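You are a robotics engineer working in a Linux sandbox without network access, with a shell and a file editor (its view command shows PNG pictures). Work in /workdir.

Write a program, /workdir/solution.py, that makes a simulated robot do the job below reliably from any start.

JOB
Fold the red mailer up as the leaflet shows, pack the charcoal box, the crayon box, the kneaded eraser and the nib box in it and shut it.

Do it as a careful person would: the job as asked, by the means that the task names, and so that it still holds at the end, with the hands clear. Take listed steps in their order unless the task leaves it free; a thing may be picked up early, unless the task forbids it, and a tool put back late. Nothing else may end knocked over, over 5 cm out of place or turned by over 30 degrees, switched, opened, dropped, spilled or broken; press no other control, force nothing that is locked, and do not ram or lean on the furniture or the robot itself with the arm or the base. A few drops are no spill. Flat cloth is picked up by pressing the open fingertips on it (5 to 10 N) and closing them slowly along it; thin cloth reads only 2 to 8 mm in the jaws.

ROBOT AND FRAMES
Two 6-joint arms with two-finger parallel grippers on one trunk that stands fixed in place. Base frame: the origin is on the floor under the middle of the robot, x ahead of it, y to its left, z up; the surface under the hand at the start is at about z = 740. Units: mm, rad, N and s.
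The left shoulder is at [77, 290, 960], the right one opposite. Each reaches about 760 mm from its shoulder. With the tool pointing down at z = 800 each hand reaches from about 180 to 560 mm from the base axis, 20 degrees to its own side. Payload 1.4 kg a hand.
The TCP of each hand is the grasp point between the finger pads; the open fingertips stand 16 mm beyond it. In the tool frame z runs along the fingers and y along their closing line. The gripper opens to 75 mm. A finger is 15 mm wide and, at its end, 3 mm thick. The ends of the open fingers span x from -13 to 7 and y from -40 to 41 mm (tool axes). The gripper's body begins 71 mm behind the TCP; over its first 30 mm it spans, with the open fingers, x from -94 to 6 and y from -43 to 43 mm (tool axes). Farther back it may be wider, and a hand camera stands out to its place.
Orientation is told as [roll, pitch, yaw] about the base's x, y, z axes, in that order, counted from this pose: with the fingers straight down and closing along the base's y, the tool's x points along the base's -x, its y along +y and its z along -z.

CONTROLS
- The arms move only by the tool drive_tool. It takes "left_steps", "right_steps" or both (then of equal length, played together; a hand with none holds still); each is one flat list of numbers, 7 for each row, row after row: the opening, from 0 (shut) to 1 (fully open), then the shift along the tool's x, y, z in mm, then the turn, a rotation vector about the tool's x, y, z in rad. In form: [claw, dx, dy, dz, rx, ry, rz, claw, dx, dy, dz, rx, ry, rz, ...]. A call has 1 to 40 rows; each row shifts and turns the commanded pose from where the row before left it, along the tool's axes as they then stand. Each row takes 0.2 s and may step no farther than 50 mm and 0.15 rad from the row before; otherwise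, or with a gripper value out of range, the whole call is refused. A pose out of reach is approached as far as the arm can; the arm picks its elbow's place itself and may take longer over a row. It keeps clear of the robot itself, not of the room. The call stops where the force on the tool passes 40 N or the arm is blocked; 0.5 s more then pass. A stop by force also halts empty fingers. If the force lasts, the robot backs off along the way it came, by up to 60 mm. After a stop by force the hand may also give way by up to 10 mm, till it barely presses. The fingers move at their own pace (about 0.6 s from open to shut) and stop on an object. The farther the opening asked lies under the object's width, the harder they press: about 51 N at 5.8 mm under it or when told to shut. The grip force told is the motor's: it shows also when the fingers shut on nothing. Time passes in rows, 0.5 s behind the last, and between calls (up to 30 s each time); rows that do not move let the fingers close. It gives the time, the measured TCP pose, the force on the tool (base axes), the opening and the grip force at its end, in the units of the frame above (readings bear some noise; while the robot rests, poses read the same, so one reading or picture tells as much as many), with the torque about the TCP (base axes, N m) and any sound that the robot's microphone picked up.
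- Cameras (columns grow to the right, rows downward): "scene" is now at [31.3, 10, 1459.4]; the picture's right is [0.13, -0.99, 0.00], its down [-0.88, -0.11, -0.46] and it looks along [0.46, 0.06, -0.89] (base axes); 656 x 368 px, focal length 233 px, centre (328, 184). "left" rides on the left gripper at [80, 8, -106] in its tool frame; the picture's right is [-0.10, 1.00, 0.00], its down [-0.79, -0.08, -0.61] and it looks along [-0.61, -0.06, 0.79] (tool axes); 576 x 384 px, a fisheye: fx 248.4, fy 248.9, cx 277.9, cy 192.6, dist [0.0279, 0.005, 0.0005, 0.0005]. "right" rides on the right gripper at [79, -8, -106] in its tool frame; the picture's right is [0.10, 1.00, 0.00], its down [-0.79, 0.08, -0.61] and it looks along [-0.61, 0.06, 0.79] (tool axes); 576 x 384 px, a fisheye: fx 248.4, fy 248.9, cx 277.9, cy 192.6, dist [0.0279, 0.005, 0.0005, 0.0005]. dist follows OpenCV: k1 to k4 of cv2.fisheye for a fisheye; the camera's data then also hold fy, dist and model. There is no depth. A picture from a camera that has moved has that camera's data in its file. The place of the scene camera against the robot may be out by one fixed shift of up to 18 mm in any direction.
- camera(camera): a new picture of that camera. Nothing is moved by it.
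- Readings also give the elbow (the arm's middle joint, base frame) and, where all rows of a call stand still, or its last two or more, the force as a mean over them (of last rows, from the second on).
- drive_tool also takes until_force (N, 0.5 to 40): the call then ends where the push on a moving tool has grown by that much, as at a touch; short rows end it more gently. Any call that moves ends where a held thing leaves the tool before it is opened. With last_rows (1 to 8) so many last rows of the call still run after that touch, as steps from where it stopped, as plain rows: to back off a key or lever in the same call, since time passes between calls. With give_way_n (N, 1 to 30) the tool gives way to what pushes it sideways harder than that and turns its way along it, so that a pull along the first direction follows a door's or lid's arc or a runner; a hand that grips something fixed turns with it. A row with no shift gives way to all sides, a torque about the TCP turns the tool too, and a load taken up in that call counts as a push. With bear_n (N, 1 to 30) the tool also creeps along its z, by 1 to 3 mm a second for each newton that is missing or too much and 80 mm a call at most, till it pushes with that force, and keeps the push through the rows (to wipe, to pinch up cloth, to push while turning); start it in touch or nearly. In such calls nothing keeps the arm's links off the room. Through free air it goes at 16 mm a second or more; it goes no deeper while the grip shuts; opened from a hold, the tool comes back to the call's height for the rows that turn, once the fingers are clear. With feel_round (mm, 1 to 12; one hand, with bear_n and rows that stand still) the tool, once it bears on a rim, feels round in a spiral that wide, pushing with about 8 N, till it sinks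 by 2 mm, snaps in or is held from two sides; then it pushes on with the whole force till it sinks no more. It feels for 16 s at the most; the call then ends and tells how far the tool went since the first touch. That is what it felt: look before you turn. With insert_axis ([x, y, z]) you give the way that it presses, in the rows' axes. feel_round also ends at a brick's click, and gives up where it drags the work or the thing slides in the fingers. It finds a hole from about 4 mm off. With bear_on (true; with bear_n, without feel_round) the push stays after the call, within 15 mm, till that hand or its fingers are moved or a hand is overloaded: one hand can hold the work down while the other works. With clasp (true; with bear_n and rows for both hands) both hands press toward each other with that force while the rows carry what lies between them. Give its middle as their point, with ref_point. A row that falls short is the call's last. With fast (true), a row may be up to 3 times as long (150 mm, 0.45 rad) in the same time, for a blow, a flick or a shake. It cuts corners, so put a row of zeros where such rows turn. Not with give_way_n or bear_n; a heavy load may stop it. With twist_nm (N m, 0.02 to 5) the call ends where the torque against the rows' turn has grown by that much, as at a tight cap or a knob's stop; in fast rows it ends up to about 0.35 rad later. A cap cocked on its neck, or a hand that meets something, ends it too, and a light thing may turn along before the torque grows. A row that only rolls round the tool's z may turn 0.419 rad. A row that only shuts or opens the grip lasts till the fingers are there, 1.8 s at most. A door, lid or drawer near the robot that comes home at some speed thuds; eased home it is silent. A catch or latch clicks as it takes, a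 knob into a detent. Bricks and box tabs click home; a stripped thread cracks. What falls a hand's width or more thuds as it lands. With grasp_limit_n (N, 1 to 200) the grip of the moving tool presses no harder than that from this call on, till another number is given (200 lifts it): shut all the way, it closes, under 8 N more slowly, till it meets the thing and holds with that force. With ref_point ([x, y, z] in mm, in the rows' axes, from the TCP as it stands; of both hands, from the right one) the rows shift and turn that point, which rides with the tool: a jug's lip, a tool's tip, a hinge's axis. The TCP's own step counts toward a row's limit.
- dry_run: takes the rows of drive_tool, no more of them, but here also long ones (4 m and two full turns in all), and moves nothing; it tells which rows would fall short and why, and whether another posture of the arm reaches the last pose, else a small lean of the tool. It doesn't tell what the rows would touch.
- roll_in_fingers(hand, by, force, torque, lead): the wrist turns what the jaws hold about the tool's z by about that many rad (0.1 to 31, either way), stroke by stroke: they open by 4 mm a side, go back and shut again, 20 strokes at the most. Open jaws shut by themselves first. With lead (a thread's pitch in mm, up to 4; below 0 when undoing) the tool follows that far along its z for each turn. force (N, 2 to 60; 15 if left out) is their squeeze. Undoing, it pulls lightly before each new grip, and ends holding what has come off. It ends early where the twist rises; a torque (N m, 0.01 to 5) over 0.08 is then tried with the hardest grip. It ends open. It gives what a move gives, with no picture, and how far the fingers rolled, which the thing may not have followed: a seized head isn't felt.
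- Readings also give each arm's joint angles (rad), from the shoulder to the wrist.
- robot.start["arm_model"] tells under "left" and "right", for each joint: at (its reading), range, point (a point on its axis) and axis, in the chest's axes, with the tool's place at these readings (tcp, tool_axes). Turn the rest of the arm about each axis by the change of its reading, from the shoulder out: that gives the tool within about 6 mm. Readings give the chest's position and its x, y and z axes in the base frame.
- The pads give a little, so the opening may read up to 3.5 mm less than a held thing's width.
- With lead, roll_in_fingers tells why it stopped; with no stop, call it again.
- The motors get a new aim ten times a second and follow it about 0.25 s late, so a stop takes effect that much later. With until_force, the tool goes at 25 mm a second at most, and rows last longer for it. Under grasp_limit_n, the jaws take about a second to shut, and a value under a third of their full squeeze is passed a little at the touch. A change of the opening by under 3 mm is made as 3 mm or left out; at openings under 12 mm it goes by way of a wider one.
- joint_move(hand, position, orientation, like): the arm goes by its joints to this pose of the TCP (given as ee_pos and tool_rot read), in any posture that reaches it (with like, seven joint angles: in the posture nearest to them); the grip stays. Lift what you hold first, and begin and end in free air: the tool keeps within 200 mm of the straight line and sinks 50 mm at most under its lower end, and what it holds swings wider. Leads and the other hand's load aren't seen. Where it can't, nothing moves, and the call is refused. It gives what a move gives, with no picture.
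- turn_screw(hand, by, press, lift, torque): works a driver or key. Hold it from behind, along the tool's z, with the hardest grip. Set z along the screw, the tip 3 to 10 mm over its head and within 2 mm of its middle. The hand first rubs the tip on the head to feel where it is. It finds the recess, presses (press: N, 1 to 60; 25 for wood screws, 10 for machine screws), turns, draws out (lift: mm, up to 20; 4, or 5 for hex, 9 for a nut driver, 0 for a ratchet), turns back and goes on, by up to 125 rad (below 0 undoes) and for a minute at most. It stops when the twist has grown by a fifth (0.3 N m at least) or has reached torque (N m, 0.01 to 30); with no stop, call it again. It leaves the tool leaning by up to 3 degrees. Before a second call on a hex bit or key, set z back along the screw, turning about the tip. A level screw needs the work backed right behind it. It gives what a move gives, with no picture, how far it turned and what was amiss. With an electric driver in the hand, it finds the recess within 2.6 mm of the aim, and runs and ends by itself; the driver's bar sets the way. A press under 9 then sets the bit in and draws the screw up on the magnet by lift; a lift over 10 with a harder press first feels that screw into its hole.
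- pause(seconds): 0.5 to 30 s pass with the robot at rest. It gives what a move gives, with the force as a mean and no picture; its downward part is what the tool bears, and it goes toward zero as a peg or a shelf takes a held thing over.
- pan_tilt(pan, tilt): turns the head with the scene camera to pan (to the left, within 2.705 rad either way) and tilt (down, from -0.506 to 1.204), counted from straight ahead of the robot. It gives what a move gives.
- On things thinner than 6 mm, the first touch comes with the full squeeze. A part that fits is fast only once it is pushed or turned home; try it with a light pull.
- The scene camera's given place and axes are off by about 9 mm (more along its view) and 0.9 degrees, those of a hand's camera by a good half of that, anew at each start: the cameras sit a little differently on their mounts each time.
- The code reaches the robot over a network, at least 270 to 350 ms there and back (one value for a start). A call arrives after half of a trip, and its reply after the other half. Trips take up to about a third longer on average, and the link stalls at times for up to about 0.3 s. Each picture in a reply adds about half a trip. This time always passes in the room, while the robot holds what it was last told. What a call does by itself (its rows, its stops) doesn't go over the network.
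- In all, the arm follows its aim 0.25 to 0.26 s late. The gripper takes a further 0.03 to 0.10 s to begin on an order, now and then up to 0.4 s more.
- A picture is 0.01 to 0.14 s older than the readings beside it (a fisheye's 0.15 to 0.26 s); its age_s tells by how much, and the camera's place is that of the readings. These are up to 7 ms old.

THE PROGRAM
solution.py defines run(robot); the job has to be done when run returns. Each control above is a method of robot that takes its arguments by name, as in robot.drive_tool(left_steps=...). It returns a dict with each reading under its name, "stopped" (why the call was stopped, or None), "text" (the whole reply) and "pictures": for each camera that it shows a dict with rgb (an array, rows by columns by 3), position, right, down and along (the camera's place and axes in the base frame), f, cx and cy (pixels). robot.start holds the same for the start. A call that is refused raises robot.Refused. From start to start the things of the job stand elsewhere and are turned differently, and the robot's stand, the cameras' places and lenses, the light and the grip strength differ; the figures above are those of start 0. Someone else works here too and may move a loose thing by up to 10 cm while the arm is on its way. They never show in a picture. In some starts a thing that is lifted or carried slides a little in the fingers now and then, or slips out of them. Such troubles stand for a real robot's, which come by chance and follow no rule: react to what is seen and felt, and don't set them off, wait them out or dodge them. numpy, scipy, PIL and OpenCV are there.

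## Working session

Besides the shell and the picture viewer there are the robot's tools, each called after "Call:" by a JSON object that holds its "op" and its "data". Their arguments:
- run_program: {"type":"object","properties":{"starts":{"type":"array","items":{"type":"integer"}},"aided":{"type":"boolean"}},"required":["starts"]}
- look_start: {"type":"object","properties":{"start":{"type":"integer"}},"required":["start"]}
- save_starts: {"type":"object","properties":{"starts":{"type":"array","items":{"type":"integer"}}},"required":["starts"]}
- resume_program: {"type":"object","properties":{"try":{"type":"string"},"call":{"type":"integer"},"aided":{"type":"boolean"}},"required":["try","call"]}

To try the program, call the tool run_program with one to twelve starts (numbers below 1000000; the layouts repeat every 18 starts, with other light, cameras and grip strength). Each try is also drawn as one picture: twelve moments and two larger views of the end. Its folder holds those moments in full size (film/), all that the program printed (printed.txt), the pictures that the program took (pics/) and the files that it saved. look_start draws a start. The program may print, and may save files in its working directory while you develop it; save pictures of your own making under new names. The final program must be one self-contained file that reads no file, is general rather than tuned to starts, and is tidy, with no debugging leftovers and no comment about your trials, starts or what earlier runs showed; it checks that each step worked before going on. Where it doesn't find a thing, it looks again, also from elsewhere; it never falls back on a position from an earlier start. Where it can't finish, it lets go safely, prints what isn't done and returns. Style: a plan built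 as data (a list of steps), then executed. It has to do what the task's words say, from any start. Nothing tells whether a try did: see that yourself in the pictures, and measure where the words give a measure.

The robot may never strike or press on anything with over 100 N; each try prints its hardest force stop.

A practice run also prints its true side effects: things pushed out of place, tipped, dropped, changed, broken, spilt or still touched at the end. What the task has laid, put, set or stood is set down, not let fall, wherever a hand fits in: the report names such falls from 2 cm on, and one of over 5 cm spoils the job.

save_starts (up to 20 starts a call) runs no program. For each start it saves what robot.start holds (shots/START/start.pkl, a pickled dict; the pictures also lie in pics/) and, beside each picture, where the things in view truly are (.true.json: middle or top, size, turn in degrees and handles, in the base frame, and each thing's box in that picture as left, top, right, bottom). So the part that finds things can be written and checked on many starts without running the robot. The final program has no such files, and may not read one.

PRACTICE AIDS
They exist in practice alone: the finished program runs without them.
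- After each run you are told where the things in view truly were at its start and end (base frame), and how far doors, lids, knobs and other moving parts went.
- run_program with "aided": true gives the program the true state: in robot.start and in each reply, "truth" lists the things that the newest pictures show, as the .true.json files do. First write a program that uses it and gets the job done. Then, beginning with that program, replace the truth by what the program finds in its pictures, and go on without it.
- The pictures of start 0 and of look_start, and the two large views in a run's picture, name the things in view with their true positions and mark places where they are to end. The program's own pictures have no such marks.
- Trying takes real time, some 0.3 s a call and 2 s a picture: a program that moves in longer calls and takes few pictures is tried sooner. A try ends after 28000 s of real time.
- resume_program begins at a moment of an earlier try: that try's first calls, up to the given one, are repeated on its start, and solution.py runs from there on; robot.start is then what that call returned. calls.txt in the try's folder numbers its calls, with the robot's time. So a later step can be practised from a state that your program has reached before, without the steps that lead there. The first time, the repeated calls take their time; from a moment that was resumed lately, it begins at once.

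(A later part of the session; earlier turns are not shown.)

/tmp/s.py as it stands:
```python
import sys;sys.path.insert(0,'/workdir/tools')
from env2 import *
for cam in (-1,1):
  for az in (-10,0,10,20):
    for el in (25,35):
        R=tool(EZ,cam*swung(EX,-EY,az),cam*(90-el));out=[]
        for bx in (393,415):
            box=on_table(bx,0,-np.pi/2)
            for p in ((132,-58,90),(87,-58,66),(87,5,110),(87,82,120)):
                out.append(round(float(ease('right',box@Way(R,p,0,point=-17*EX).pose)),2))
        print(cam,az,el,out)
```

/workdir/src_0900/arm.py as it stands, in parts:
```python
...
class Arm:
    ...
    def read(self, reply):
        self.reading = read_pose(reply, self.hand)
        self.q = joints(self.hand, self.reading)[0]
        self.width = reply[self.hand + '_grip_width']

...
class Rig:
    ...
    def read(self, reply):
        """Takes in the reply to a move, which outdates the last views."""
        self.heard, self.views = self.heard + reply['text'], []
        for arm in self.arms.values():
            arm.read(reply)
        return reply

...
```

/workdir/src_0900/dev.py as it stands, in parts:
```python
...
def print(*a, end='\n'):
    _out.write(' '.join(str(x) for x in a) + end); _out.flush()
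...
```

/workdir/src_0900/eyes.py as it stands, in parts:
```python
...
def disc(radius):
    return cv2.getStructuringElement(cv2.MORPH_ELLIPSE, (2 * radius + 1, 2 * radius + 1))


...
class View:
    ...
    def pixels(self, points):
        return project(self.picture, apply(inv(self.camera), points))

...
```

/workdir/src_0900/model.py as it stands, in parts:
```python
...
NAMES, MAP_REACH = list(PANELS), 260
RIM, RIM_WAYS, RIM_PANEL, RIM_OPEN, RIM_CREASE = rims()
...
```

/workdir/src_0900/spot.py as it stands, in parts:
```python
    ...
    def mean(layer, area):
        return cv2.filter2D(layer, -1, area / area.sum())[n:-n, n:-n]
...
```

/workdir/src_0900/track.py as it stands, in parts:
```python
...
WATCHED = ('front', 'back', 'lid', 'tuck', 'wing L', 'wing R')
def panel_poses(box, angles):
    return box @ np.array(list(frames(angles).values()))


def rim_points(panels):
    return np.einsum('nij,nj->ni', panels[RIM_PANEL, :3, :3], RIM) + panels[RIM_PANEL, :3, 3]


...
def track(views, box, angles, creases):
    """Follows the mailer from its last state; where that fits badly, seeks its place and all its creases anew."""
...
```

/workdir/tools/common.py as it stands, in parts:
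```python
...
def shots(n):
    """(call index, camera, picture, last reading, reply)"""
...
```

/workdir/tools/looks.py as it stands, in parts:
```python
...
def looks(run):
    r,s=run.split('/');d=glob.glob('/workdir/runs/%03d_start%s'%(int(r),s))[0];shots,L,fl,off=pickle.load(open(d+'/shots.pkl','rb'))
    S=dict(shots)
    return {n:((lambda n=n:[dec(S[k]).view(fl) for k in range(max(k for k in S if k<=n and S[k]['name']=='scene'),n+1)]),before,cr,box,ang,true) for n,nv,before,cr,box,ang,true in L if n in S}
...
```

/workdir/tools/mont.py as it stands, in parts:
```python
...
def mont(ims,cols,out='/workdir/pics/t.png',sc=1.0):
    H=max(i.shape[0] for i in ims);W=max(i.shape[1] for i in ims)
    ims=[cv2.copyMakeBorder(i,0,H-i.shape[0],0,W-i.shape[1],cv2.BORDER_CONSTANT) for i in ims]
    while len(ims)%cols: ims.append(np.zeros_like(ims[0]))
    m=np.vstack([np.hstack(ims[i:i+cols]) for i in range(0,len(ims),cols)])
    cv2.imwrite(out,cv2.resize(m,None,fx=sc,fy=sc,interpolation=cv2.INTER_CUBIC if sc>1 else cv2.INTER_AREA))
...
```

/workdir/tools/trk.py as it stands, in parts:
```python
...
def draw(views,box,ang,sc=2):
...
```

```bash
cd /workdir && cat src/track.py src/eyes.py; ls tools; cat tools/pic.py
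```

```text
SURVEY_XS, SURVEY_YS = np.arange(100.0, 900.0, 4.0), np.arange(-460.0, 460.0, 4.0)
WATCHED = ('front', 'back', 'lid', 'tuck', 'wing L', 'wing R')


def panel_poses(box, angles):
    return box @ np.array(list(frames(angles).values()))


def rim_points(panels):
    return np.einsum('nij,nj->ni', panels[RIM_PANEL, :3, :3], RIM) + panels[RIM_PANEL, :3, 3]


def hits(panels, eye, points):
    """For each panel and each line from an eye to a point, how far along it they meet (1 is at the point)."""
    back = np.linalg.inv(panels)
    start, ways = back[:, :3, :3] @ eye + back[:, :3, 3], back[:, :3, :3] @ (points - eye).T
    t = -start[:, 2:] / (ways[:, 2] + 1e-9)
    x, y = [np.clip(start[:, i, None] + t * ways[:, i] + MAP_REACH + 0.5, 0, 2 * MAP_REACH).astype(int) for i in (0, 1)]
    return np.where((PANEL_MAP[x, y] == 1 + np.arange(len(panels))[:, None]) & (t > 0), t, np.inf)


class Outline:
    """The mailer's edges that a view should show: where red ends, and cut edges that cross red card as stripes."""

    def __init__(self, view, panels):
        self.view, eye, own = view, view.camera[:3, 3], panels[RIM_PANEL]
        points, ways = [np.einsum('nij,nj->ni', own[:, :3, :3], v) for v in (RIM, RIM_WAYS)]
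        points, face = points + own[:, :3, 3], own[:, :3, 2]
        distance = np.linalg.norm(eye - points, axis=1)
        toward = (eye - points) / distance[:, None]
        beyond = np.cross(ways, face)
        facing, edge_on = np.sign((face * toward).sum(1))[:, None], (beyond * toward).sum(1)
        ways, outward = ways * facing, np.cross(ways * facing, toward)
        across = np.linalg.norm(outward, axis=1) + 1e-9
        before = hits(panels, eye, points - 1.5 * beyond)
        before[RIM_PANEL, np.arange(len(RIM))] = np.inf
        beside = hits(panels, eye, points + 1.8 * outward / across[:, None]).min(0)
        stripe = np.isfinite(beside)
        points = points + CARD / 2 * facing * ~stripe[:, None] * face
        pixels, normals = edge_normals(view.picture, apply(inv(view.camera), points), ways @ view.camera[:3, :3])
        keep = ((before.min(0) > 1) & (beside > 1 - 2.0 / distance) & (across > 0.3) & (distance > 110)
                & (toward @ view.camera[:3, 2] < -0.2) & (sample(view.clear, pixels) > 0.99)
                & (~stripe | (~RIM_CREASE & (edge_on > 0.3))))
        reach = 1.3 + stripe * view.picture['f'] * CARD / 2 * edge_on / across / distance
        self.probes = (reach[:, None] * np.where(stripe[:, None], [-1, 1, 0], [-1, -1, 1]))[keep]
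        self.points, self.pixels, self.normals, self.panel = points[keep], pixels[keep], normals[keep], RIM_PANEL[keep]

    def response(self, offsets):
        """How much less red the picture is at each edge than beside it, at offsets along the edge's normal."""
        t = self.probes[:, None, :] + offsets[:, None]
        reds = sample(self.view.reds, self.pixels[:, None, None] + t[..., None] * self.normals[:, None, None])
        return reds[:, :, :2].min(2) - reds[:, :, 2]

    def borne_out(self):
        return np.clip(self.response(np.array([-0.8, 0.0, 0.8]))[..., 1].max(1) / 0.12, 0, 1)

    def offsets(self, window):
        """How far off each edge is found, in pixels, and whether it is found."""
        t = np.arange(-window, window + 0.1, 0.2)
        fall, share = np.moveaxis(self.response(t), -1, 0)
        merit = fall * (share > 0.06) * (1 - 0.4 * (t / (window + 1)) ** 2)
        best = merit.argmax(1)
        return t[best], (merit.max(1) > 6) & (best > 0) & (best < len(t) - 1)

    def gradients(self):
        return np.column_stack([((self.view.pixels(self.points + 0.1 * e) - self.pixels) * self.normals).sum(1) / 0.1
                                for e in np.eye(3)])


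def evidence(views, box, angles):
    """For each edge point that the views should show: how well they bear it out, and its panel's number."""
    panels = panel_poses(box, angles)
    outlines = [Outline(view, panels) for view in views]
    return np.concatenate([o.borne_out() for o in outlines]), np.concatenate([o.panel for o in outlines])


def covered(view, panels):
    """The red area, in square centimetres, that the panels cover in a view, less twice the area that is not red."""
    mask = np.zeros(view.red.shape, np.uint8)
    pixels = view.pixels(rim_points(panels))
    for k in range(len(panels)):
        cv2.fillPoly(mask, [pixels[RIM_PANEL == k].round().astype(np.int32)], 1)
    scale = np.linalg.norm(view.camera[:3, 3] - panels[0, :3, 3]) / view.picture['f'] / 10
    return ((3 * view.red[mask > 0] - 2) * view.clear[mask > 0]).sum() * scale ** 2


def likeness(views, box, angles):
    area = sum(covered(view, panel_poses(box, angles)) for view in views)
    return (evidence(views, box, angles)[0] - 0.4).sum() + 0.5 * area


def fit_mailer(views, box, angles, windows=(6, 4, 3, 2, 2)):
    """Refines the mailer's pose and creases; each camera may be turned a little, too."""
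    n = len(NAMES) + 5
    spread = np.r_[0.01, 0.01, 0.1, 15, 15, 0.5, np.full(n - 6, np.radians(4)),
                   np.repeat([0.003 if view.name in HANDS else 0.001 for view in views], 3)]
    x = np.zeros(len(spread))

    def state():
        return (box @ twist(x[:6]),
                {**angles, **{name: angles[name] + np.degrees(d) for name, d in zip(NAMES[1:], x[6:n])}},
                [view.turned(spin) for view, spin in zip(views, x[n:].reshape(-1, 3))])
    for window in windows:
        now, creases, turned = state()
        panels, rows, wanted = panel_poses(now, creases), [], []
        axes = np.array([T[:3, :3] @ PANELS[name][2] for name, T in zip(NAMES, panels)])[1:]
        hinges = np.array([apply(T, PANELS[name][1]) for name, T in zip(NAMES, panels)])[1:]
        for k, view in enumerate(turned):
            outline = Outline(view, panels)
            off, found = outline.offsets(window if view.name in HANDS else 1 + window / 2)
            g, p = outline.gradients(), outline.points
            J = np.zeros((len(p), len(x)))
            J[:, :6] = np.hstack([np.cross(p - now[:3, 3], g) @ now[:3, :3], g @ now[:3, :3]])
            J[:, 6:n] = (np.cross(p[:, None] - hinges, g[:, None]) * axes).sum(2) * MOVED_BY[outline.panel]
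            J[:, n + 3 * k:n + 3 * k + 3] = -np.cross(p - view.camera[:3, 3], g) @ view.camera[:3, :3]
            rows.append(J[found])
            wanted.append(off[found] + J[found] @ x)
        J, wanted = np.vstack(rows), np.concatenate(wanted)
        for scale in (window, window / 2, window / 3, window / 4):
            weighed = J.T / (1 + ((wanted - J @ x) / scale) ** 2) / 0.7 ** 2
            x = np.linalg.solve(weighed @ J + np.diag(spread ** -2.0), weighed @ wanted)
    return state()


def find_mailer(view, box, angles, turns):
    """The mailer's rough pose, from the patch of table that it covers with red, and how well that matches."""
    eye, options = view.camera[:3, 3], []
    signs = view.at((2 * view.red - 1) * view.clear, table_grid(SURVEY_XS, SURVEY_YS, CARD))
    for yaw in place_of(box)[2] + np.radians(turns):
        shape = np.zeros((141, 141), np.uint8)
        for T, (*_, outline) in zip(panel_poses(on_table(*box[:2, 3], yaw), angles), PANELS.values()):
            sight = apply(T, outline) - eye
            patch = eye + sight * (TABLE + CARD - eye[2]) / sight[:, 2:] - box[:3, 3]
            cv2.fillPoly(shape, [(70 + patch[:, 1::-1] / 4).round().astype(np.int32)], 1)
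        pattern = 2 * shape.astype(np.float32) - cv2.dilate(shape, disc(6))
        score = cv2.filter2D(signs, -1, pattern / np.abs(pattern).sum(), borderType=cv2.BORDER_CONSTANT)
        i, j = np.unravel_index(score.argmax(), score.shape)
        options.append((score[i, j], SURVEY_XS[i], SURVEY_YS[j], yaw))
    return on_table(*max(options)[1:]), max(options)[0]


def variants(angles, name):
    """The states that one crease can give; with its back wall half up, the blank may rock onto its lid."""
    low, high, step = (-55, 92, 2.0) if name == 'lid' else (-15, 91 if name.startswith(('outer', 'top')) else 112, 3.0)
    states = [{**angles, name: a, name.replace('top', 'inner'): a} for a in np.arange(low, high, step)]
    if name == 'back':
        return [{**state, 'floor': rocked}
                for state in states for rocked in {0.0, state[name] * (12 < state[name] < 70)}]
    return states


def follow(views, box, angles, creases):
    """The mailer's state, with some creases sought over their whole range, and the share of its edges borne out."""
    angles, turned = dict(angles), views
    for _ in range(3 if creases else 2):
        for name in creases:
            angles = max(variants(angles, name),
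                         key=lambda tried: likeness(turned, box, tried) - abs(tried[name] - angles[name]) / 40)
        fitted, found, turned = fit_mailer(views, box, angles)
        box = on_table(*place_of(fitted))
    angles.update({name: found[name] for name in (*WATCHED, *creases) if not name.startswith('top')})
    return evidence(turned, fitted, found)[0].mean(), box, angles


def track(views, box, angles, creases):
    """Follows the mailer from its last state; where that fits badly, seeks its place and all its creases anew."""
    best = follow(views, box, angles, creases)
    for sought, least in ((creases, 0.8), ([name for name in NAMES[1:] if not name.startswith('inner')], 0.72)):
        if best[0] < least:
            rough = find_mailer(views[0], box, angles, range(0, 360, 4))[0]
            best = max([best] + [follow(views, at, angles, sought) for at in (rough, best[1])], key=lambda fit: fit[0])
    return best
def sample(image, pixels):
    if not len(pixels):
        return np.zeros(pixels.shape[:-1] + image.shape[2:], np.float32)
    flat = np.asarray(pixels, np.float32).reshape(len(pixels), -1, 2)
    return cv2.remap(image, flat, None, cv2.INTER_LINEAR).reshape(pixels.shape[:-1] + image.shape[2:])


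def slopes(f, x, steps):
    r = f(x)
    return r, np.column_stack([(f(x + d) - r) / s for d, s in zip(np.diag(steps), steps)])


def disc(radius):
    return cv2.getStructuringElement(cv2.MORPH_ELLIPSE, (2 * radius + 1, 2 * radius + 1))


def table_grid(xs, ys, height):
    return np.dstack([*np.meshgrid(xs, ys, indexing='ij'), np.full((len(xs), len(ys)), TABLE + height)])


class View:
    """A picture, its camera's true pose, and which of its pixels the robot does not hide."""

    def __init__(self, name, picture, camera):
        self.name, self.picture, self.camera = name, picture, camera
        self.rgb = picture['rgb'].astype(np.float32)
        r, g, b = cv2.split(self.rgb)
        self.redness = r - (g + b) / 2
        r, g, b = cv2.split(cv2.GaussianBlur(self.rgb, (0, 0), 0.8))
        self.red = ((r > 1.45 * g + 6) & (r > 1.35 * b + 6) & (g - b < 0.2 * (r - b) + 4)).astype(np.float32)
        self.reds = np.dstack([r - g, (r - g) / (r + g + 10)])
        rows, columns = np.indices(r.shape)
        rim = 278 if 'dist' in picture else np.inf
        self.clear = (np.hypot(columns - picture['cx'], rows - picture['cy']) < rim).astype(np.float32)

    def pixels(self, points):
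        return project(self.picture, apply(inv(self.camera), points))

    def turned(self, spin):
        other = copy.copy(self)
        other.camera = self.camera @ pose(turn(spin))
        return other

    def without(self, parts, margin):
        """The view with some convex parts masked out."""
        other, mask = copy.copy(self), np.zeros(self.clear.shape, np.uint8)
        for part in parts:
            p = apply(inv(self.camera), (part[:, None] + part).reshape(-1, 3) / 2)
            p = p[p[:, 2] > 0.1 * np.linalg.norm(p, axis=1)]
            if len(p):
                cv2.fillConvexPoly(mask, cv2.convexHull(project(self.picture, p).round().astype(np.int32)), 1)
        other.clear = self.clear * (1 - cv2.dilate(mask, disc(margin)))
        return other

    def balanced(self, gains=1.0):
        """The view with its colour cast taken out, as the table's top shows that, and with further gains."""
        other, grid = copy.copy(self), table_grid(np.arange(300.0, 660.0, 8.0), np.arange(-400.0, 400.0, 8.0), 0)
        bare = self.at(self.rgb, grid)[self.at(self.clear * (1 - self.red), grid) > 0.99]
        cast = np.median(bare, 0) + 1 if len(bare) > 50 else np.ones(3)
        other.rgb = self.rgb * np.float32(np.clip(cast.mean() / cast, 0.85, 1.18) * gains)
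        return other

    def at(self, image, points):
        return sample(image, self.pixels(points))

    def red_ends(self, pixels, normals, window):
        """For each pixel, the sharpest end of red along its outward normal, and whether there is one."""
        t = np.arange(-window - 3, window + 3.1, 0.25)
        profile = sample(self.redness, pixels[:, None] + t[None, :, None] * normals[:, None])
        fall = -4 * gaussian_filter1d(profile, 5, axis=1, order=1)[:, 12:-12]
        best = fall.argmax(1)
        found = pixels + (t[12:-12][best] - 0.25)[:, None] * normals
        good = (fall.max(1) > 4) & (best > 0) & (best < fall.shape[1] - 1)
        return found, good & (sample(self.clear, found) > 0.99) & (sample(self.clear, pixels) > 0.99)


def with_lens(picture, lens):
    return dict(picture, cx=picture['cx'] + lens[0], cy=picture['cy'] + lens[1], f=picture['f'] + lens[2],
                fy=picture.get('fy', picture['f']) + lens[2])


def edge_normals(picture, points, ways):
    pixels = project(picture, points)
    d = project(picture, points + 0.5 * ways) - pixels
    return pixels, np.column_stack([-d[:, 1], d[:, 0]]) / np.maximum(np.linalg.norm(d, axis=1), 1e-9)[:, None]


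class Shot:
    """A picture together with the arms' readings when it was taken."""

    def __init__(self, name, picture, arms):
        self.name, self.picture = name, picture
        self.states = {hand: (arm.q, arm.load(), arm.width) for hand, arm in arms.items()}
        if name in arms:
            self.mount = arms[name].mount
            self.states[name] = (joints(name, camera_pose(picture) @ inv(self.mount))[0], *self.states[name][1:])

    def camera(self, flaws):
        if self.name not in HANDS:
            return camera_pose(self.picture) @ twist(flaws)
        return true_pose(self.name, flaws, *self.states[self.name][:2]) @ twist(flaws[24:30]) @ self.mount

    def view(self, flaws):
        own = flaws[self.name]
        picture = with_lens(self.picture, own[30:]) if self.name in HANDS else self.picture
        view = View(self.name, picture, self.camera(own))
        for hand, (q, load, width) in self.states.items():
            parts = arm_parts(hand, true_pose(hand, flaws[hand], q, load), width)
            view = view.without(parts[:13] if hand == self.name else parts, 7 if self.name in HANDS else 4)
        return view
calls.py
check.py
check2.py
common.py
data.py
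drift.py
ed.py
ends.py
env.py
env2.py
final.py
full.py
fuzz.py
inside.py
itemdata.py
itemdata2.py
itemeval.py
itemeval2.py
ithings.py
layouts.py
looks.py
mock.py
mont.py
packed.py
pic.py
pre.py
pryx.py
push.py
rays.txt
res.py
scenes.py
ser.py
shots.py
slots.py
top.py
trace.py
trk.py
view.py
walls_pinchslide.txt
zoom.py
# pic.py run/start cols scale calls...   (call numbers or a:b ranges; optional cams=..)
import sys;sys.path.insert(0,'/workdir/tools')
from common import *
sh=pickle.load(open(rd(sys.argv[1])+'/shots.pkl','rb'))[0];ims=[]
cams=[a for a in sys.argv[4:] if a[0].isalpha()]
for a in sys.argv[4:]:
    if a[0].isalpha(): continue
    if '/' in a: sh=pickle.load(open(rd(a)+'/shots.pkl','rb'))[0];continue
    lo,hi=map(int,a.split(':')) if ':' in a else (int(a),int(a))
    for n,s in sh:
        if lo<=n<=hi and (not cams or s['name'] in cams):
            im=cv2.imdecode(s['picture']['rgb'],1)[:,:,::-1]
            im=cv2.resize(im[96:264,202:454],(576,384),interpolation=cv2.INTER_CUBIC) if s['name']=='scene' else im[::-1,::-1].copy()
            cv2.putText(im,'%d %s'%(n,s['name']),(4,20),0,0.7,(0,255,255),2);ims.append(im)
mont(ims,int(sys.argv[2]),sc=float(sys.argv[3]));print(len(ims))
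```

```bash
cd /workdir && cat tools/looks.py tools/trk.py; python tools/pic.py 122/123 3 0.8 160:164 172:176
```

```text
import sys;sys.path.insert(0,'/workdir/tools')
from trk import *
def dec(x):
    return as_shot(g,dict(x,picture=dict(x['picture'],rgb=cv2.imdecode(x['picture']['rgb'],1)))) if x['picture']['rgb'].ndim<3 else as_shot(g,x)
def looks(run):
    r,s=run.split('/');d=glob.glob('/workdir/runs/%03d_start%s'%(int(r),s))[0];shots,L,fl,off=pickle.load(open(d+'/shots.pkl','rb'))
    S=dict(shots)
    return {n:((lambda n=n:[dec(S[k]).view(fl) for k in range(max(k for k in S if k<=n and S[k]['name']=='scene'),n+1)]),before,cr,box,ang,true) for n,nv,before,cr,box,ang,true in L if n in S}
def show(a): return {k:round(v) for k,v in a.items() if abs(v)>2}
import sys;sys.path.insert(0,'/workdir/tools')
from data import *
import time
g={};use(g,'kin','cam','model','calib','shape','eyes','track','arm','flap','job','survey');globals().update({k:v for k,v in g.items() if k!='FLAWS'})
def draw(views,box,ang,sc=2):
    ims=[]
    for v in views:
        o=Outline(v,panel_poses(box,ang));b=o.borne_out();k=sc*(2 if v.name=='scene' else 1)
        c=np.median(o.pixels,0) if len(b) else np.array([288,192]);x0,y0=c-np.array([288,224])/k
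        im=cv2.warpAffine(v.picture['rgb'][:,:,::-1]*(0.6+.4*v.clear[...,None]),np.array([[k,0,-k*x0],[0,k,-k*y0]]),(576,448),flags=cv2.INTER_CUBIC).clip(0,255).astype(np.uint8)
        for p,q in zip(o.pixels,b): cv2.circle(im,tuple(((p-[x0,y0])*k*16).round().astype(int)),16,(0,255,0) if q>.5 else (255,128,0),-1,cv2.LINE_AA,4)
        ims.append(im if v.name=='scene' else im[::-1,::-1])
    return ims
def survey_run(n):
    d,log,_=load(n);sh,fl,box=pickle.load(open(d+'/shots.pkl','rb'))
    T=[t for l in log for t in l[2].get('truth',[])];m=[t for t in T if t['name']=='red mailer'][0]
    off=box@inv(on_table(*m['centre'][:2],np.radians(m['yaw'])))
    return [as_shot(g,x) for x in sh],fl,box,truth(g,T,off)
6
```

View /workdir/pics/t.png

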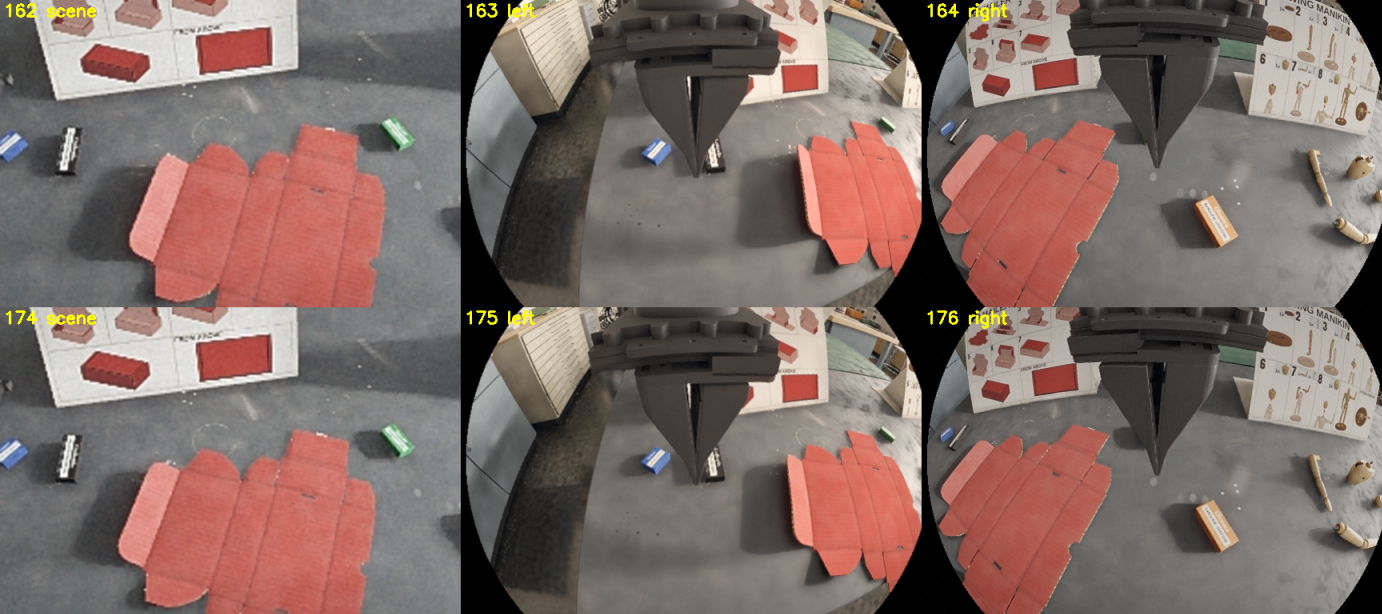

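```bash
cd /workdir && ls runs/*/shots.pkl | tr '\n' ' '; echo; df -h . | tail -1; cat > /tmp/pink.py <<'E'
import sys;sys.path.insert(0,'/workdir/tools')
from looks import *
ims=[]
for run,n in (('122/123',164),('122/123',176),('122/33',156)):
    vs,before,cr,box,ang,true=looks(run)[n];vs=vs();A={**ang,**true}
    P=panel_poses(box,A);k=NAMES.index('tuck')
    for v in vs:
        for kk in (k,NAMES.index('lid')):
            m=np.zeros(v.red.shape,np.uint8);cv2.fillPoly(m,[v.pixels(rim_points(P))[RIM_PANEL==kk].round().astype(np.int32)],1);m=cv2.erode(m,disc(1))
            if m.any(): print(run,n,v.name,NAMES[kk],np.median(v.rgb[m>0],0),'red %.2f'%v.red[m>0].mean())
    ims+=draw(vs,box,ang)
mont(ims,3,sc=.8)
E
python /tmp/pink.py; grep -h -o "ERR [a-zA-Z ]* [+-][0-9]*" runs/{098,099,100,101,102,103}_*/out.txt | awk '{v=$NF<0?-$NF:$NF; if(v>=10) print}' | sort | uniq -c | sort -rn | head -40
```

```text
runs/075_start1/shots.pkl runs/075_start12/shots.pkl runs/075_start15/shots.pkl runs/075_start8/shots.pkl runs/076_start1/shots.pkl runs/076_start11/shots.pkl runs/076_start3/shots.pkl runs/076_start8/shots.pkl runs/077_start11/shots.pkl runs/077_start13/shots.pkl runs/077_start3/shots.pkl runs/077_start8/shots.pkl runs/078_start13/shots.pkl runs/078_start3/shots.pkl runs/078_start8/shots.pkl runs/078_start9/shots.pkl runs/079_start13/shots.pkl runs/079_start3/shots.pkl runs/079_start8/shots.pkl runs/085_start16/shots.pkl runs/086_start9/shots.pkl runs/087_start9/shots.pkl runs/088_start9/shots.pkl runs/089_start9/shots.pkl runs/090_start13/shots.pkl runs/091_start13/shots.pkl runs/092_start10/shots.pkl runs/092_start12/shots.pkl runs/093_start6/shots.pkl runs/094_start24/shots.pkl runs/094_start26/shots.pkl runs/094_start27/shots.pkl runs/094_start33/shots.pkl runs/095_start6/shots.pkl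 runs/096_start24/shots.pkl runs/097_start24/shots.pkl runs/098_start36/shots.pkl runs/098_start37/shots.pkl runs/098_start38/shots.pkl runs/098_start39/shots.pkl runs/098_start41/shots.pkl runs/098_start43/shots.pkl runs/098_start45/shots.pkl runs/098_start47/shots.pkl runs/098_start50/shots.pkl runs/098_start51/shots.pkl runs/098_start52/shots.pkl runs/098_start53/shots.pkl runs/099_start38/shots.pkl runs/099_start40/shots.pkl runs/099_start42/shots.pkl runs/099_start44/shots.pkl runs/099_start46/shots.pkl runs/099_start48/shots.pkl runs/099_start49/shots.pkl runs/099_start50/shots.pkl runs/099_start53/shots.pkl runs/099_start54/shots.pkl runs/099_start55/shots.pkl runs/099_start56/shots.pkl runs/100_start42/shots.pkl runs/101_start42/shots.pkl runs/102_start42/shots.pkl runs/103_start42/shots.pkl runs/104_start57/shots.pkl runs/104_start58/shots.pkl runs/104_start59/shots.pkl runs/104_start61/shots.pkl runs/104_start63/shots.pkl runs/104_start65/shots.pkl runs/104_start66/shots.pkl runs/104_start68/shots.pkl runs/104_start69/shots.pkl runs/104_start70/shots.pkl runs/104_start71/shots.pkl runs/104_start72/shots.pkl runs/105_start58/shots.pkl runs/105_start60/shots.pkl runs/105_start62/shots.pkl runs/105_start64/shots.pkl runs/105_start67/shots.pkl runs/105_start72/shots.pkl runs/105_start73/shots.pkl runs/105_start74/shots.pkl runs/105_start75/shots.pkl runs/105_start76/shots.pkl runs/105_start77/shots.pkl runs/105_start78/shots.pkl runs/108_start94/shots.pkl runs/109_start94/shots.pkl runs/110_start94/shots.pkl runs/111_start94/shots.pkl runs/112_start94/shots.pkl runs/113_start58/shots.pkl runs/115_start104/shots.pkl runs/115_start99/shots.pkl runs/117_start104/shots.pkl runs/118_start104/shots.pkl runs/119_start104/shots.pkl runs/122_start123/shots.pkl runs/122_start33/shots.pkl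 runs/122_start51/shots.pkl 
/dev/vda        252G   11G   71G  13% /
122/123 164 scene tuck [229. 157. 149.] red 0.29
122/123 164 scene lid [197. 105.  95.] red 1.00
122/123 164 left tuck [255. 174. 157.] red 0.30
122/123 164 left lid [230. 118. 101.] red 1.00
122/123 164 right tuck [209. 136. 126.] red 0.80
122/123 164 right lid [182.  93.  82.] red 1.00
122/123 176 scene tuck [225. 146. 137.] red 0.90
122/123 176 scene lid [195. 103.  93.] red 1.00
122/123 176 left tuck [243. 153. 136.] red 0.99
122/123 176 left lid [214. 109.  93.] red 1.00
122/123 176 right tuck [194. 121. 110.] red 0.91
122/123 176 right lid [169.  85.  75.] red 1.00
122/33 156 scene tuck [252. 149. 129.] red 0.98
122/33 156 scene lid [209.  98.  82.] red 1.00
122/33 156 left tuck [241. 143. 127.] red 1.00
122/33 156 left lid [201.  93.  80.] red 1.00
122/33 156 right tuck [216. 128. 112.] red 0.89
122/33 156 right lid [180.  85.  72.] red 1.00
      2 ERR wing R -16
      1 ERR wing R +22
      1 ERR wing L -32
      1 ERR wing L +20
      1 ERR wing L +16
```

View /workdir/pics/t.png

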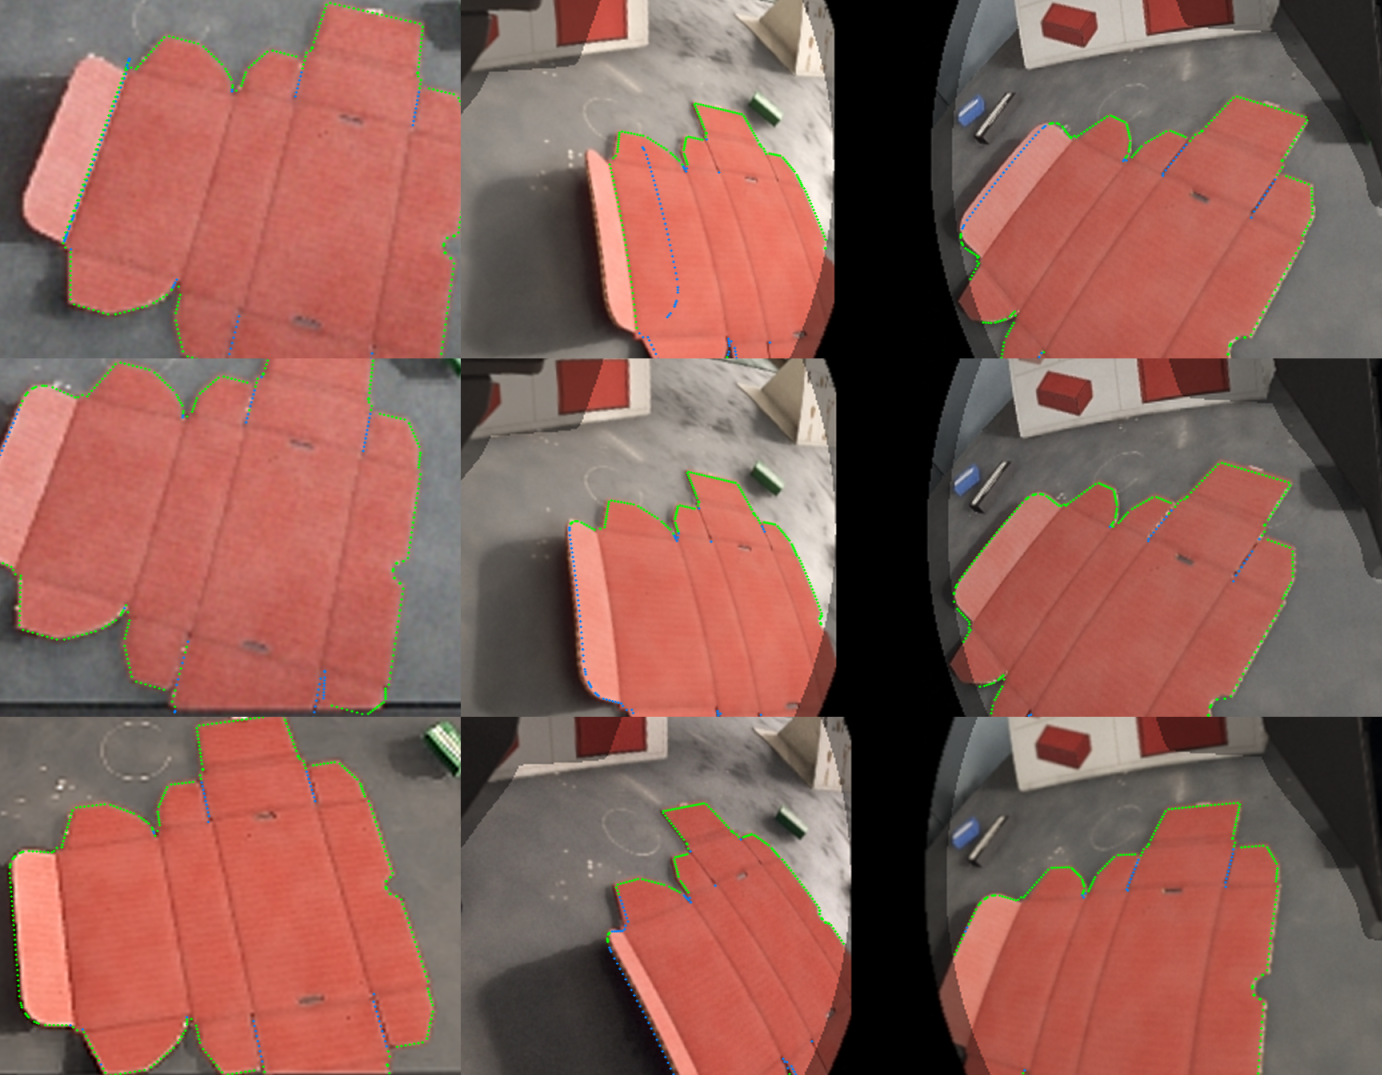

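```bash
cd /workdir && python - <<'E'
p='src/eyes.py';s=open(p).read()
old="        self.red = ((r > 1.45 * g + 6) & (r > 1.35 * b + 6) & (g - b < 0.2 * (r - b) + 4)).astype(np.float32)\n"
new="""        vivid, glaring = (r > 1.45 * g + 6) & (r > 1.35 * b + 6), (r > 190) & (r > np.maximum(g, b) + 48)
        self.red = ((vivid | glaring) & (g - b < 0.2 * (r - b) + 4)).astype(np.float32)
"""
assert old in s
open(p,'w').write(s.replace(old,new))
E
grep -n "\.red\b" src/{eyes,track,spot,survey,items,job,lid,sides,walls}.py | cut -c1-170
cat > /tmp/reg.py <<'E'
import sys;sys.path.insert(0,'/workdir/tools')
from looks import *
cv2.setNumThreads(1)
runs=sorted(d.split('/')[-2].replace('_start','/') for r in ('122','104','105','099','098') for d in glob.glob(f'/workdir/runs/{r}_*/shots.pkl'))[::-1][int(sys.argv[1])::2]
for run in runs:
    done=0;most=0
    for n,(vs,before,cr,box,ang,true) in looks(run).items():
        try: vs=vs()
        except Exception as e: continue
        d=0
        for v in vs:
            r,gg,b=cv2.split(cv2.GaussianBlur(v.rgb,(0,0),.8));old=(r>1.45*gg+6)&(r>1.35*b+6)&(gg-b<.2*(r-b)+4)
            d+=cv2.erode(((v.red>0)&~old&(v.clear>0)).astype(np.uint8),np.ones((2,2),np.uint8)).sum()
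        most=max(most,d)
        if d>60:
            done+=1;q,bx,a=track(vs,before[0],before[1],cr)
            ch={k:(round(ang[k]),round(a[k]),round(true.get(k,-999))) for k in set(WATCHED)|set(cr) if abs(a[k]-ang[k])>3 and not(k=='front' and ang[k]==90)}
            if ch or np.linalg.norm((bx-box)[:3,3])>2: print(run,n,d,'q %.2f'%q,(bx-box)[:2,3].round(),ch,flush=True)
    print(run,'redone',done,'most',most,flush=True)
E
(OMP_NUM_THREADS=1 timeout 570 python /tmp/reg.py 0 > /tmp/reg0.txt 2>&1 & OMP_NUM_THREADS=1 timeout 570 python /tmp/reg.py 1 > /tmp/reg1.txt 2>&1; wait); cat /tmp/reg0.txt /tmp/reg1.txt | cut -c1-200
```

```text
src/eyes.py:31:        self.red = ((vivid | glaring) & (g - b < 0.2 * (r - b) + 4)).astype(np.float32)
src/eyes.py:59:        bare = self.at(self.rgb, grid)[self.at(self.clear * (1 - self.red), grid) > 0.99]
src/track.py:79:    mask = np.zeros(view.red.shape, np.uint8)
src/track.py:84:    return ((3 * view.red[mask > 0] - 2) * view.clear[mask > 0]).sum() * scale ** 2
src/track.py:128:    signs = view.at((2 * view.red - 1) * view.clear, table_grid(SURVEY_XS, SURVEY_YS, CARD))
src/survey.py:26:        hidden = view.at(view.clear * (1 - cv2.dilate(view.red, disc(4))), grid) < 0.99
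122/51 redone 2 most 1025
122/123 164 1600 q 0.78 [-1.  1.] {'wing L': (8, 12, 12), 'tuck': (101, 24, 35)}
122/123 redone 2 most 1600
105/77 redone 1 most 74
105/75 redone 1 most 222
105/73 redone 0 most 6
105/67 redone 17 most 134
105/62 redone 10 most 180
105/58 redone 1 most 66
104/71 redone 0 most 40
104/69 redone 0 most 12
104/66 redone 0 most 43
104/63 redone 0 most 59
104/59 redone 41 most 611
104/57 redone 29 most 680
099/55 redone 1 most 76
099/53 redone 0 most 5
099/49 redone 7 most 404
099/46 redone 24 most 300
099/42 redone 1 most 75
099/38 redone 4 most 252
098/52 redone 1 most 63
098/50 redone 0 most 50
098/45 redone 0 most 59
098/41 redone 1 most 116
098/38 redone 1 most 78
098/36 redone 1 most 81
122/33 redone 0 most 2
105/78 redone 3 most 160
105/76 redone 1 most 94
105/74 redone 1 most 78
105/72 redone 1 most 73
105/64 redone 0 most 47
105/60 redone 7 most 132
104/72 386 106 q 0.26 [206. -12.] {'wing R': (-1, 54, -999), 'lid': (-1, 4, -999), 'top R': (78, 72, -999), 'outer R': (90, 98, -999), 'tuck': (-3, 3, -999), 'back': (87, 83, -999)}
104/72 redone 1 most 106
104/70 redone 0 most 56
104/68 redone 0 most 11
104/65 redone 36 most 182
104/61 redone 0 most 36
104/58 redone 0 most 0
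099/56 redone 11 most 386
099/54 redone 0 most 0
099/50 redone 0 most 13
099/48 redone 0 most 39
099/44 redone 10 most 292
099/40 redone 1 most 89
098/53 redone 0 most 0
098/51 redone 12 most 961
098/47 redone 2 most 131
098/43 redone 0 most 27
098/39 redone 0 most 0
098/37 redone 1 most 79
```

```bash
cd /workdir && grep -n "^ 386 look" runs/104_start72/out.txt | cut -c1-120; python tools/final.py && cp solution.py data/final_123.py && rm -rf src_1030 && cp -r src src_1030 && diff data/final_120.py solution.py
```

```text
94: 386 look q 0.26 moved [0 0 0] {'outer L': 90, 'top L': 90, 'wing L': 1, 'outer R': 90, 'top R': 78, 'wing R': -1}
unused set()
undefined set()
twice set()
2208 lines; over 120: 0 over 132: []
no doc ['slide_by']
345c345,346
<         self.red = ((r > 1.45 * g + 6) & (r > 1.35 * b + 6) & (g - b < 0.2 * (r - b) + 4)).astype(np.float32)
---
>         vivid, glaring = (r > 1.45 * g + 6) & (r > 1.35 * b + 6), (r > 190) & (r > np.maximum(g, b) + 48)
>         self.red = ((vivid | glaring) & (g - b < 0.2 * (r - b) + 4)).astype(np.float32)
925a927,930
>     def pressing(self):
>         """One fingertip bears down on each side of the crease."""
>         return Way(self.tool(90), self.hinge - self.out + EZ, 56, -18 * EZ, CORNER)
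> 
1248c1253
< LIFTED = 9.0
---
> LIFTED, IN_THE_WAY = 9.0, 25.0
1320a1326,1336
> def slide_by(job, grip, path):
>     depth = take(job, grip)
>     held = grip.way(SLIDE_ANGLE, depth, press=1, torque=100)
>     path = [box @ pose(None, 10 * grip.out) for box in path]
>     job.move({grip.hand: [held.carried(box) for box in [job.box] + path]}, 14)
>     job.box, job.misses[take, grip] = path[-1], 0
>     job.bent(grip.name, SLIDE_ANGLE)
>     let_go(job, grip, SLIDE_ANGLE - 8, depth, 52)
>     job.box = job.box @ pose(None, -10 * grip.out)
> 
> 
1322c1338,1341
<     """Lifts a flap of the flat blank, or, with that done, slides the blank by it as far as is best."""
---
>     """Lifts a flap of the flat blank, or, with that done, slides the blank by it as far as is best.
> 
>     A wing that has served its turn is first pressed flat if it would be harder to get at afterwards.
>     """
1324,1325c1343,1348
<     if job.angles[grip.name] < LIFTED:
<         lift_edge(job, grip.name)
---
>     name = next((wing for wing in ('wing L', 'wing R') if wing != grip.name and job.angles[wing] >= IN_THE_WAY
>                  and best_press(job, wing)[0] < best_press(job, wing, path[-1])[0]), grip.name)
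>     if name != grip.name:
>         press_flat(job, name)
>     elif job.angles[name] < LIFTED:
>         lift_edge(job, name)
1327,1335c1350,1351
<         depth = take(job, grip)
<         held = grip.way(SLIDE_ANGLE, depth, press=1, torque=100)
<         path = [box @ pose(None, 10 * grip.out) for box in path]
<         job.move({grip.hand: [held.carried(box) for box in [job.box] + path]}, 14)
<         job.box, job.misses[take, grip] = path[-1], 0
<         job.bent(grip.name, SLIDE_ANGLE)
<         let_go(job, grip, SLIDE_ANGLE - 8, depth, 52)
<         job.box = job.box @ pose(None, -10 * grip.out)
<     job.look(grip.name)
---
>         slide_by(job, grip, path)
>     job.look(name)
1357a1374,1379
> def best_press(job, name, box=None):
>     """The cost of the best grip to press a flap flat with, and that grip."""
>     return min(((cost(job, g, job.room(g.hand, [g.pressing(), g.pressing().free(60 * EZ)], box), press_flat), g)
>                 for g in grips(name)), key=lambda option: option[0])
> 
> 
1359,1362c1381,1383
<     """Presses a bent flap down again, with one fingertip on each side of its crease."""
<     ways = [(g, Way(g.tool(90), g.hinge + 3 * g.out + EZ, 56, -18 * EZ, CORNER)) for g in grips(name)]
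<     hand, way = cheapest((cost(job, g, job.room(g.hand, [way, way.free(60 * EZ)]), press_flat), (g.hand, way))
<                          for g, way in ways)
---
>     grip = cheapest([best_press(job, name)])
>     hand, way = grip.hand, grip.pressing()
>     job.misses[press_flat, grip] += 1
2117c2138
<            lambda job, s=s: job.angles['wing' + TAG[s]] < 25, 2) for s in (-1, 1)],
---
>            lambda job, s=s: job.angles['wing' + TAG[s]] < IN_THE_WAY, 4) for s in (-1, 1)],
```

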